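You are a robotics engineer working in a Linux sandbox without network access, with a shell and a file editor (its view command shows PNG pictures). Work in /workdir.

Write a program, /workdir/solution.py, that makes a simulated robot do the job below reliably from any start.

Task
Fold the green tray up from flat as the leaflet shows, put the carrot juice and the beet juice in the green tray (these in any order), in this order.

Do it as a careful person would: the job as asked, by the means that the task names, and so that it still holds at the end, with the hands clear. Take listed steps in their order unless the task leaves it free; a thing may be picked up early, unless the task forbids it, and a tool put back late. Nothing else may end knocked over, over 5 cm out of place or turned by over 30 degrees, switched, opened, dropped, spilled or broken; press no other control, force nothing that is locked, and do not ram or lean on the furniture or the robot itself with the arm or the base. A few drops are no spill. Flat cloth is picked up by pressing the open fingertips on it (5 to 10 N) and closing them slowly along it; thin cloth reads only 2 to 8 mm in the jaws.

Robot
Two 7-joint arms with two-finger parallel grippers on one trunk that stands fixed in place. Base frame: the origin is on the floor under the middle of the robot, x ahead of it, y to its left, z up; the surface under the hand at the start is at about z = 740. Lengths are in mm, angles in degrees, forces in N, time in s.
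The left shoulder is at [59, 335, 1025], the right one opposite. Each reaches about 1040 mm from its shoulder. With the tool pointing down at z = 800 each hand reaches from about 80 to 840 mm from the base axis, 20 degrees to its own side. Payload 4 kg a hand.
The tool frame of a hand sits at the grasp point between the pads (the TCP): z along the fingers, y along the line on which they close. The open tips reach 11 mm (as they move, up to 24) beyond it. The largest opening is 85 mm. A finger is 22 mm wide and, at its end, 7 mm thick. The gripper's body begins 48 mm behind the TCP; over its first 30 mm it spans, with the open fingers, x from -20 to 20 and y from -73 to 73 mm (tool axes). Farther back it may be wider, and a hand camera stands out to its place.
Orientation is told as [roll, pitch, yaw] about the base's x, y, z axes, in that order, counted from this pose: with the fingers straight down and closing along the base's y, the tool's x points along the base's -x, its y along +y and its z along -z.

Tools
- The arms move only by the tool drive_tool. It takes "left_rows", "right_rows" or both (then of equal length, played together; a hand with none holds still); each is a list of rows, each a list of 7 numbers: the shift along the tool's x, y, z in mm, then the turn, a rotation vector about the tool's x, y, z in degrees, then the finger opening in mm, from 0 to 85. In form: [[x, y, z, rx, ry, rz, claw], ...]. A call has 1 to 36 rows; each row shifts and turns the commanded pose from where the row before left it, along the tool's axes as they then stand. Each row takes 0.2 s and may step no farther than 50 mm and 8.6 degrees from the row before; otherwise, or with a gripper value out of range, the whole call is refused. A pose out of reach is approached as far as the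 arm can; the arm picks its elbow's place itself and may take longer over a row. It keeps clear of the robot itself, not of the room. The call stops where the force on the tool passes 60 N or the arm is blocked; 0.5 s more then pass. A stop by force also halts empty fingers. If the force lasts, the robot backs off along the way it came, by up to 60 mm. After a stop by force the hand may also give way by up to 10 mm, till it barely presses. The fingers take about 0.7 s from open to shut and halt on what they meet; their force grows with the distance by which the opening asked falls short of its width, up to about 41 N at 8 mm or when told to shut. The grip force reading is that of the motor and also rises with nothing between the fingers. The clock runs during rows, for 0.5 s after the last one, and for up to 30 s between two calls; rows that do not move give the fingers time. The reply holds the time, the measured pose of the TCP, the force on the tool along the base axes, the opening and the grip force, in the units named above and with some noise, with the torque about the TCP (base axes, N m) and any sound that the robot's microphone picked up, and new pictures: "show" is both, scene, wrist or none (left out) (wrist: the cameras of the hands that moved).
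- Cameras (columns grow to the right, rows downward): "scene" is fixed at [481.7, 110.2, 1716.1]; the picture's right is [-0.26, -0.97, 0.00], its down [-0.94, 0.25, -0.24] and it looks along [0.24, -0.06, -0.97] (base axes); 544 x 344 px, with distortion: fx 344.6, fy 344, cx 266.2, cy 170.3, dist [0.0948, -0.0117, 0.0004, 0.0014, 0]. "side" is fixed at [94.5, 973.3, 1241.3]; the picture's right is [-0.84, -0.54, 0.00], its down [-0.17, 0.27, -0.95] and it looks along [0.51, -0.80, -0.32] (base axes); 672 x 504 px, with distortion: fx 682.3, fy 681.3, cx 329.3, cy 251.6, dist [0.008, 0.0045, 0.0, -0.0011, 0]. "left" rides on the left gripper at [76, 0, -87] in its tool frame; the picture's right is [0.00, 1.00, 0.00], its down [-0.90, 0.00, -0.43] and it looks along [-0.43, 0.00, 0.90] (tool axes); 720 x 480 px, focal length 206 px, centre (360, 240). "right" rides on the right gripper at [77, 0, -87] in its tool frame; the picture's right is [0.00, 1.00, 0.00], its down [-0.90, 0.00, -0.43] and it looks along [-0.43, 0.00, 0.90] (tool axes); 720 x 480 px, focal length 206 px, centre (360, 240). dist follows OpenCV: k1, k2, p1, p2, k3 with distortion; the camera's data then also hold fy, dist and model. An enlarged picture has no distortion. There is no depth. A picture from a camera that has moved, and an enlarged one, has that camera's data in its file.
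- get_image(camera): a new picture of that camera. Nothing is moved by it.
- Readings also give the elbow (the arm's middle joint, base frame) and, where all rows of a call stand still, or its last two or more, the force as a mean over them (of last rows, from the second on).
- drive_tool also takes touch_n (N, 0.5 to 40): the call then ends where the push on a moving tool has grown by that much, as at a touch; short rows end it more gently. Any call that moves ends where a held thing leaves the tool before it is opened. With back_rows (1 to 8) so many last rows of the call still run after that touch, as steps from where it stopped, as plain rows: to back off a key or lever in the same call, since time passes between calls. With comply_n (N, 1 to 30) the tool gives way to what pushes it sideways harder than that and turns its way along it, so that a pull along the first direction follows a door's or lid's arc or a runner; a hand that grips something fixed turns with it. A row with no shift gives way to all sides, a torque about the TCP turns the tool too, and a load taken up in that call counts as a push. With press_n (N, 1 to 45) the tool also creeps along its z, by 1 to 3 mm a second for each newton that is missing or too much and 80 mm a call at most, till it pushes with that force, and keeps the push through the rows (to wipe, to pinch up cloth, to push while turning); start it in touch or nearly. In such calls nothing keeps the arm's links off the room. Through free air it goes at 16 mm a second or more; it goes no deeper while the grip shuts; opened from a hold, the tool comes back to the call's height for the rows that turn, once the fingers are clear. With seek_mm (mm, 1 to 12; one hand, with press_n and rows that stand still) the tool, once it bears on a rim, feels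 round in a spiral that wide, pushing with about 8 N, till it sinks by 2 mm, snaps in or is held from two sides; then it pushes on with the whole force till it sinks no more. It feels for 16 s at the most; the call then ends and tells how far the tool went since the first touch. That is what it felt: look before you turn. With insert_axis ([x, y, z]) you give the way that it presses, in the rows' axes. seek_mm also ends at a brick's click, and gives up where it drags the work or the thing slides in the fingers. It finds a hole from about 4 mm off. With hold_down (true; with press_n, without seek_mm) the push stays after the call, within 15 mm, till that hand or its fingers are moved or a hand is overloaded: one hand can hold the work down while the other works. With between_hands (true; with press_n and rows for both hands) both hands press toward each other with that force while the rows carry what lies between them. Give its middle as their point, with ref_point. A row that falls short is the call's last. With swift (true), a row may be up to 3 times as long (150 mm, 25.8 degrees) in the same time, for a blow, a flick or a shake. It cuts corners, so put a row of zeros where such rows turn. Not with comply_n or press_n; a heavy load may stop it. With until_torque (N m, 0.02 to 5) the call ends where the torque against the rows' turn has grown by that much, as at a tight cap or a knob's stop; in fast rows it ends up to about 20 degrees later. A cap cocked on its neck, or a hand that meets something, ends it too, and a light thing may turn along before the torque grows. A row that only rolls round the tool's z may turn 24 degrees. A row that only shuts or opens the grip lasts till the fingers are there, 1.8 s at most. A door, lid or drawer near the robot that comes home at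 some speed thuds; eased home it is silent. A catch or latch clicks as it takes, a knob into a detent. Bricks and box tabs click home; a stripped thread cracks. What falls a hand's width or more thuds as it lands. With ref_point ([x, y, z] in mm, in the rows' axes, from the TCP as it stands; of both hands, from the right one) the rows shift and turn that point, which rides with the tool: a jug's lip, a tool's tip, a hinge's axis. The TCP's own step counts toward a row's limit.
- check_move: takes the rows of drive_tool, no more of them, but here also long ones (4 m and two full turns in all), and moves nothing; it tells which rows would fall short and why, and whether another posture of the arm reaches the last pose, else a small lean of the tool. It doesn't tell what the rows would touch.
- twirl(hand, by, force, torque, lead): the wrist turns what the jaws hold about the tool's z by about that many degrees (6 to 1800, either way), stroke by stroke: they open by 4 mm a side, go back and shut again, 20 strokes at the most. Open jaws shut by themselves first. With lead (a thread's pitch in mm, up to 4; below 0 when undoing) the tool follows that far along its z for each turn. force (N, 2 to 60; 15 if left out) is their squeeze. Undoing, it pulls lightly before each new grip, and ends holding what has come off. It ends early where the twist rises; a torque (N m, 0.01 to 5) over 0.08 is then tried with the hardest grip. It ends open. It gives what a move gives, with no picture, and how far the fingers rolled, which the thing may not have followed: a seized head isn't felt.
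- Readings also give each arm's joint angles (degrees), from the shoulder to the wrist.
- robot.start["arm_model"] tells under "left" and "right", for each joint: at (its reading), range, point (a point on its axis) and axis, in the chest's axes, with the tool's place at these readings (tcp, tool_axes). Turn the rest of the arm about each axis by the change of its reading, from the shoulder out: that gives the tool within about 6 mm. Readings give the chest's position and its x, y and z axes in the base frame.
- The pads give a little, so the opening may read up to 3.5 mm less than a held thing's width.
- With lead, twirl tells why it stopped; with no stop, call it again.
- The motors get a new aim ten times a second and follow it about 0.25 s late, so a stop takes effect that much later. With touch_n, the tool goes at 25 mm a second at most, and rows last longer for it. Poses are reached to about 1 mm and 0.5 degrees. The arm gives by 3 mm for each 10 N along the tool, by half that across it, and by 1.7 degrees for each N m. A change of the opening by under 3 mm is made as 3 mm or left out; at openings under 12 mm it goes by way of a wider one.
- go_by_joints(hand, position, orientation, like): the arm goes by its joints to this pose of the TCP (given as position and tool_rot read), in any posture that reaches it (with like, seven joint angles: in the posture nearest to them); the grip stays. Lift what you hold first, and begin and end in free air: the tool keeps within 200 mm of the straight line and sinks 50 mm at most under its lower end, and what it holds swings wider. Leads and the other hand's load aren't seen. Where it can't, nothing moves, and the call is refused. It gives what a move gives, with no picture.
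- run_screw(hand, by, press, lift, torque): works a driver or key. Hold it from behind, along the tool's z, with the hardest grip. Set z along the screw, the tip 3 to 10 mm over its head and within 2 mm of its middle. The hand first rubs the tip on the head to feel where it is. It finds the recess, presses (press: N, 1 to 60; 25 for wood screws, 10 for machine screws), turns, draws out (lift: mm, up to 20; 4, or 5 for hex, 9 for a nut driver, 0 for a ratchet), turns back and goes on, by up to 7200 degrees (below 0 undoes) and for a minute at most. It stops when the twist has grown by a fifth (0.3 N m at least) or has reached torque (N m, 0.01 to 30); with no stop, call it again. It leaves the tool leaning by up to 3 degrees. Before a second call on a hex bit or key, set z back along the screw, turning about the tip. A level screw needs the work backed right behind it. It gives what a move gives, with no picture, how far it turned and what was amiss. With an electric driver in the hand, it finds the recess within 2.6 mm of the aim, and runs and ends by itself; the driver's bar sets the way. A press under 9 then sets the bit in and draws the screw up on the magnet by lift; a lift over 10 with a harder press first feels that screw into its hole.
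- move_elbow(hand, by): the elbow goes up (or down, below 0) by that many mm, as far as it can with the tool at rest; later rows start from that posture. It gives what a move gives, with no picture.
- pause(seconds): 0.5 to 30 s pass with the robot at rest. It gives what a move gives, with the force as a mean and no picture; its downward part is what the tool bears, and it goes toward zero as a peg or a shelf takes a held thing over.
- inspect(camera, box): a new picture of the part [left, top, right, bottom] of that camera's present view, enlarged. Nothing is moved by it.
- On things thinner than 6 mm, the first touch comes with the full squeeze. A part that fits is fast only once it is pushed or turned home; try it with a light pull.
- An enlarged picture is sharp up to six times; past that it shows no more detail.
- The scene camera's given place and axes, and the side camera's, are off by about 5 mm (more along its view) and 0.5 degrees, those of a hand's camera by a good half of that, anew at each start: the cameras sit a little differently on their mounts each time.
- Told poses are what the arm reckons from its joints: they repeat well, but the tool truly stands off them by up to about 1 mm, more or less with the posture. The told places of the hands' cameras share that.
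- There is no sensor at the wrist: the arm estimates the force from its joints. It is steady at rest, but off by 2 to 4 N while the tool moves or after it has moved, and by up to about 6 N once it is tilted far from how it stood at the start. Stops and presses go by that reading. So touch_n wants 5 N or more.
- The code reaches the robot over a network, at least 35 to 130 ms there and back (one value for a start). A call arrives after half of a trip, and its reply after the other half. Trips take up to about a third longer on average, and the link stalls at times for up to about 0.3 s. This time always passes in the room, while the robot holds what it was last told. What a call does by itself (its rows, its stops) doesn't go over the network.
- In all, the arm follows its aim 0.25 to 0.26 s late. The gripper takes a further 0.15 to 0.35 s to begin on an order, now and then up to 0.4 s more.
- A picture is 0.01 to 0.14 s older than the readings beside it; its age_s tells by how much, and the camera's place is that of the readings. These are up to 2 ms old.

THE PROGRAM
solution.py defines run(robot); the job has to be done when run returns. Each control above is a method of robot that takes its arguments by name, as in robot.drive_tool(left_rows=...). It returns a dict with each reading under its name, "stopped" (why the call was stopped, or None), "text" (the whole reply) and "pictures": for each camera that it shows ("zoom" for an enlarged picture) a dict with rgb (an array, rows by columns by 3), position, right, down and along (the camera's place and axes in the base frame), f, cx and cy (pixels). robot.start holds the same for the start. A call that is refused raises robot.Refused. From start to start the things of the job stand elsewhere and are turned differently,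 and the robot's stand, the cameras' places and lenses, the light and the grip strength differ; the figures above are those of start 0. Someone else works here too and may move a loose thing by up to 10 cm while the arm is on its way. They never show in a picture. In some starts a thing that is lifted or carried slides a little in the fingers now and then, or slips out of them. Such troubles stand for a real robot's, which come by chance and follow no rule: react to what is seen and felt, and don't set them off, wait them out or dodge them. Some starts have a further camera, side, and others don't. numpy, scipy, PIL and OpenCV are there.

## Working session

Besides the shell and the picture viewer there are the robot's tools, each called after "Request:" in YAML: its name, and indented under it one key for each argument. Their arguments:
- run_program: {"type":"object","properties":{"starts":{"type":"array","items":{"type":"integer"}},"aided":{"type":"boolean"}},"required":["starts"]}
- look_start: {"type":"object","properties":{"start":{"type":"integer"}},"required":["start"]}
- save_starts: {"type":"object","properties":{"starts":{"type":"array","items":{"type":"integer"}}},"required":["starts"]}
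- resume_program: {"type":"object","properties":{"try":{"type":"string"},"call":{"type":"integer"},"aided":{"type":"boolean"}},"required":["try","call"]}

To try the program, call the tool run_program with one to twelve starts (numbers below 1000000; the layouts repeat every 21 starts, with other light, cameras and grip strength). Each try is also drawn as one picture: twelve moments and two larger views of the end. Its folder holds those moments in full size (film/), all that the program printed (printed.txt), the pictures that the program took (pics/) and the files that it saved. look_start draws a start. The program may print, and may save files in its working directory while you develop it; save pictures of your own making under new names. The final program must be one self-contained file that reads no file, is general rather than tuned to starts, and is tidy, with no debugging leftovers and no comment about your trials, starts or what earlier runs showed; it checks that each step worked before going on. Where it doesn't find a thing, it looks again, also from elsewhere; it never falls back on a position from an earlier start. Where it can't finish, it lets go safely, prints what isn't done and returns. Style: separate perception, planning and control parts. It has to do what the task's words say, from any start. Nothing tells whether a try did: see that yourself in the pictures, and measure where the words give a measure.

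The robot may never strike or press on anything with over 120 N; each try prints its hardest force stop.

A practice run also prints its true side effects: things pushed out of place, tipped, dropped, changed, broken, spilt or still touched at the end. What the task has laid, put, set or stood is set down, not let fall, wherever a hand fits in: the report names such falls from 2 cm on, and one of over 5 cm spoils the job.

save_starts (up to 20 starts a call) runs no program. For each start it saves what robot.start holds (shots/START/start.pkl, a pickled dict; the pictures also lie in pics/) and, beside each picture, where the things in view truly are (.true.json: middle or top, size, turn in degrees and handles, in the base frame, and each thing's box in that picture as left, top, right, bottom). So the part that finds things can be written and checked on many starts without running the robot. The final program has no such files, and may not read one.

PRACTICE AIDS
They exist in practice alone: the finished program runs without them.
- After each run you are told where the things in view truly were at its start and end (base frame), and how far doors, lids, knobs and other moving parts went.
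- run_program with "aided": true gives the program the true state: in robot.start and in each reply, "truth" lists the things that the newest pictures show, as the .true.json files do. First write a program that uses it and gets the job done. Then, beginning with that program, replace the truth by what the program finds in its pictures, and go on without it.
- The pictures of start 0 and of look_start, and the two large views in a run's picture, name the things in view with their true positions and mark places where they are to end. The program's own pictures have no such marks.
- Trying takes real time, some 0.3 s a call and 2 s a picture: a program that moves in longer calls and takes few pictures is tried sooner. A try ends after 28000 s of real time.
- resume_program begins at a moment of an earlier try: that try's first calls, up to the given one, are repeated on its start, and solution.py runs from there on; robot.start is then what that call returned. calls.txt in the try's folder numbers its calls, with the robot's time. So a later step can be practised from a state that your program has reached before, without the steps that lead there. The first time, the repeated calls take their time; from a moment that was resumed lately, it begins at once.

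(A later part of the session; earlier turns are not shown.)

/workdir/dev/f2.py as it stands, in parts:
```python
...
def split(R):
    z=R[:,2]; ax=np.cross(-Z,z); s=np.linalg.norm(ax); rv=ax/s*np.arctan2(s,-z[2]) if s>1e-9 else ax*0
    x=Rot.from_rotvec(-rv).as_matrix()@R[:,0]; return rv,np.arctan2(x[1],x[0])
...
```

View /workdir/m.png

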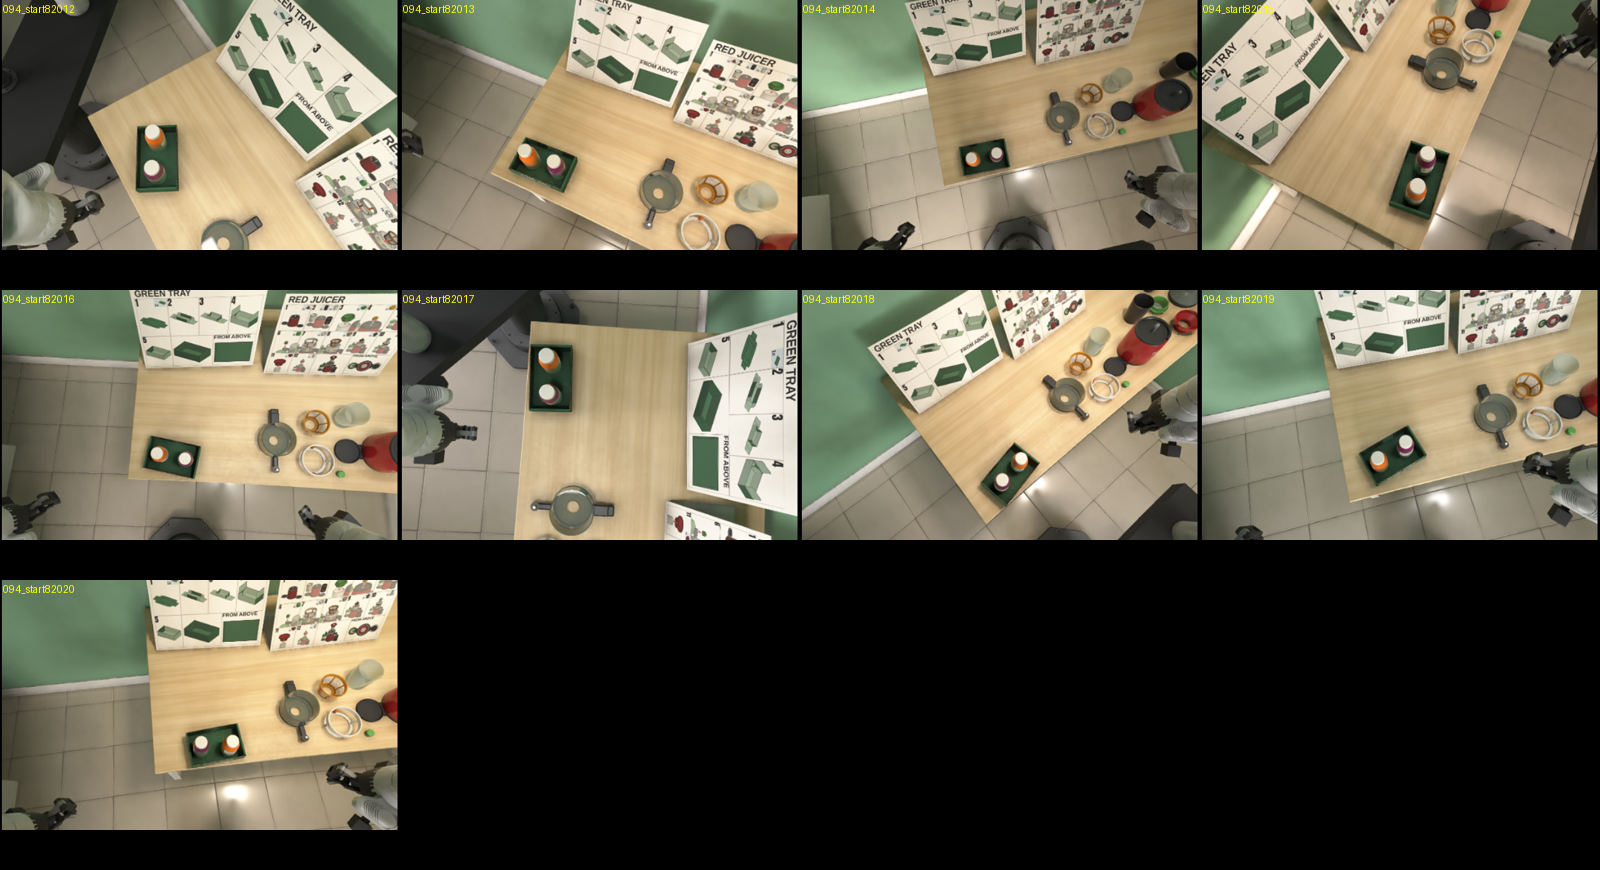

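```bash
cd /workdir && ls runs/094_start82015/pics | grep png | head -40 | tr '\n' ' '; python3 - <<'P'
from PIL import Image, ImageDraw
def sheet(files,out,cols):
    W,H=540,360
    im=Image.new('RGB',(W*cols,H*((len(files)+cols-1)//cols)))
    for i,f in enumerate(files):
        a=Image.open(f).convert('RGB'); a.thumbnail((W,H)); ImageDraw.Draw(a).text((3,3),f.split('/')[-1],fill='yellow')
        im.paste(a,(W*(i%cols),H*(i//cols)))
    im.save(out)
d='runs/094_start82018/pics/'
sheet([d+n+'.png' for n in ('395_scene','414_scene','428_zoom','443_scene','457_zoom','480_scene')],'slip_82018.png',3)
import glob
fs=sorted(glob.glob('runs/094_start82015/pics/*.png'))
fs=[f for f in fs if 'zoom' in f or 'scene' in f][2:11]
sheet(fs,'setback_82015.png',3)
P
```

```text
000_left.png 000_right.png 000_scene.png 000_side.png 005_scene.png 009_left.png 013_left.png 018_right.png 022_right.png 030_zoom.png 031_scene.png 036_zoom.png 037_left.png 046_zoom.png 047_left.png 051_zoom.png 052_left.png 060_zoom.png 061_right.png 080_zoom.png 081_right.png 088_zoom.png 089_left.png 097_zoom.png 099_left.png 102_scene.png 106_zoom.png 107_right.png 114_zoom.png 115_left.png 133_zoom.png 134_left.png 142_zoom.png 143_left.png 150_zoom.png 151_left.png 152_right.png 160_zoom.png 161_left.png 162_right.png 
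```

View /workdir/slip_82018.png

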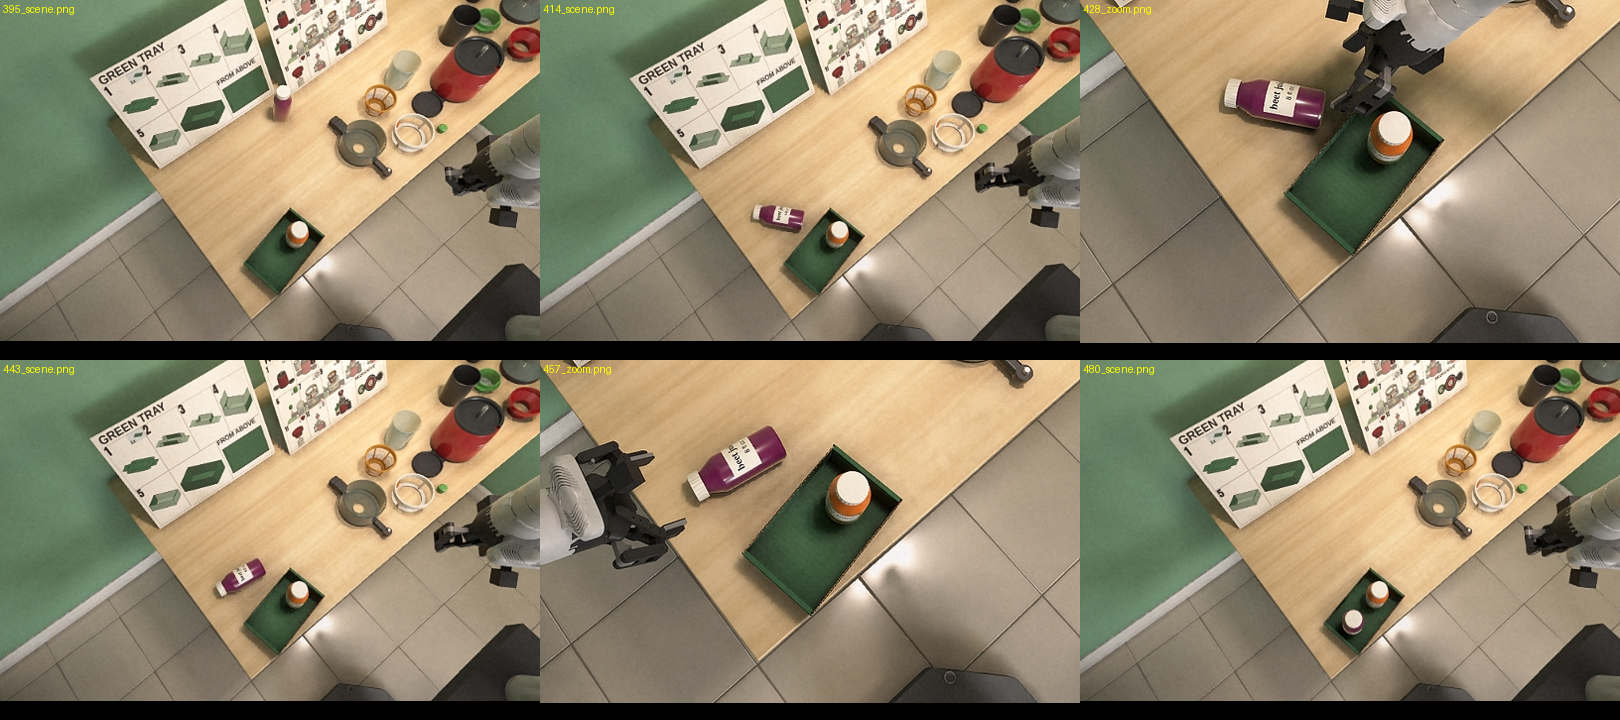

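View /workdir/setback_82015.png

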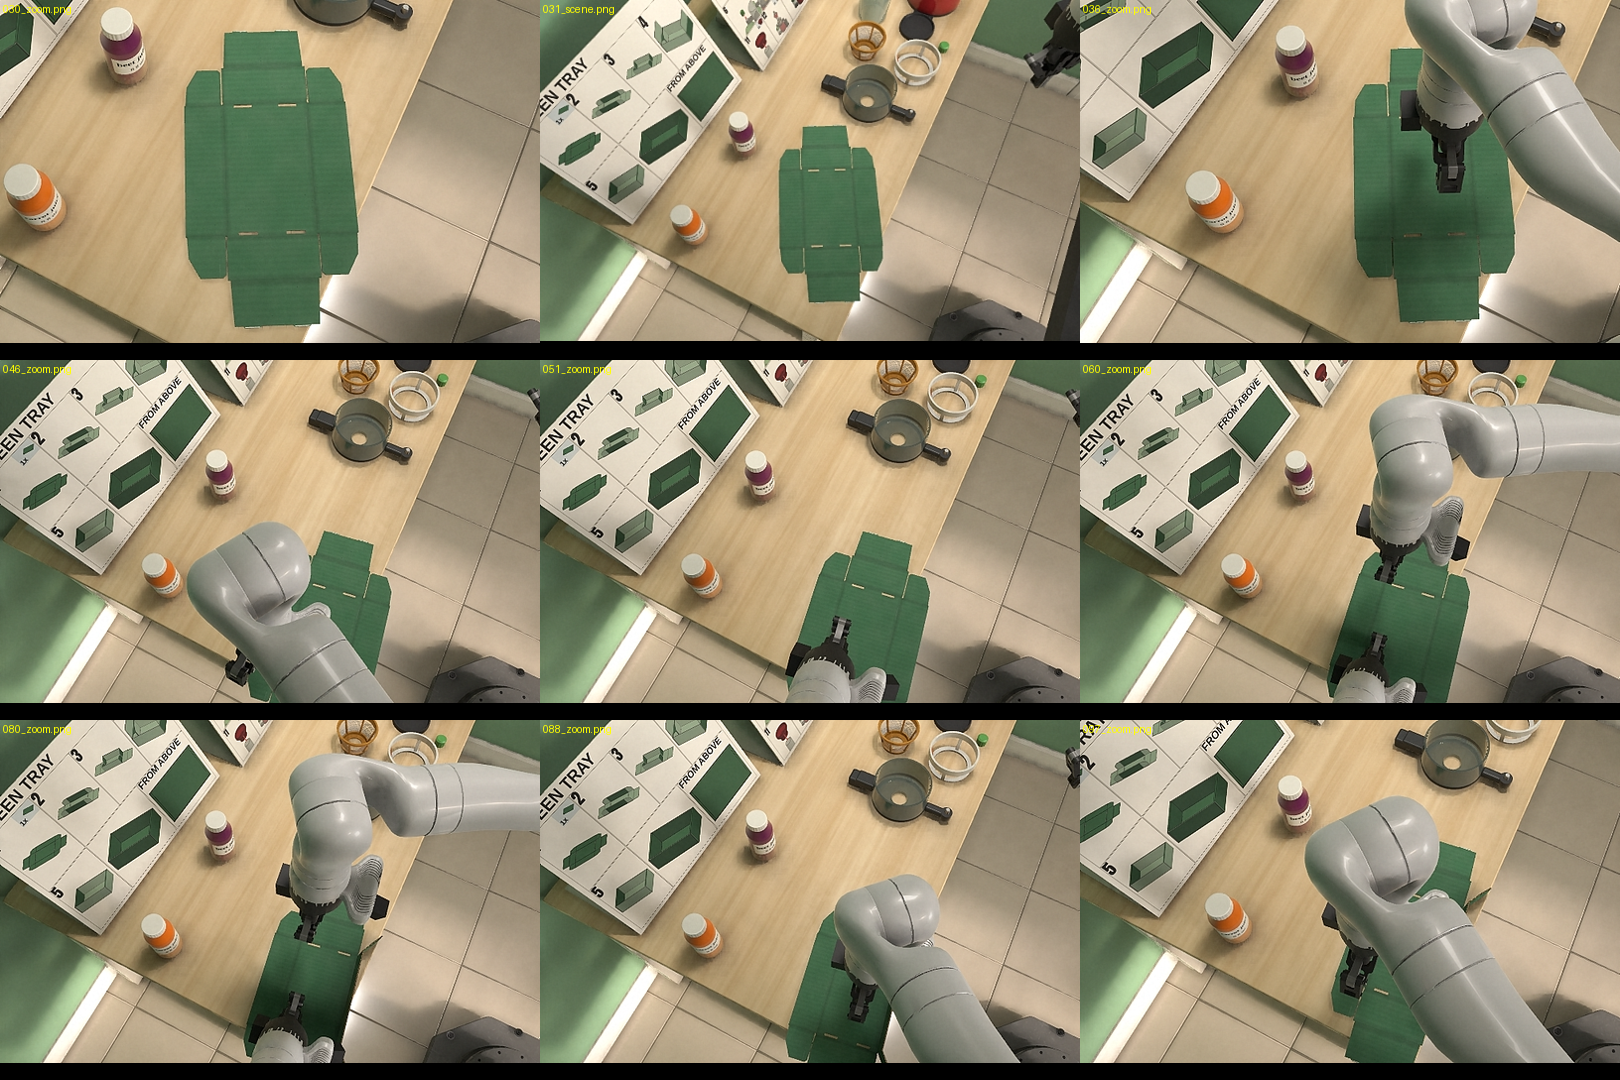

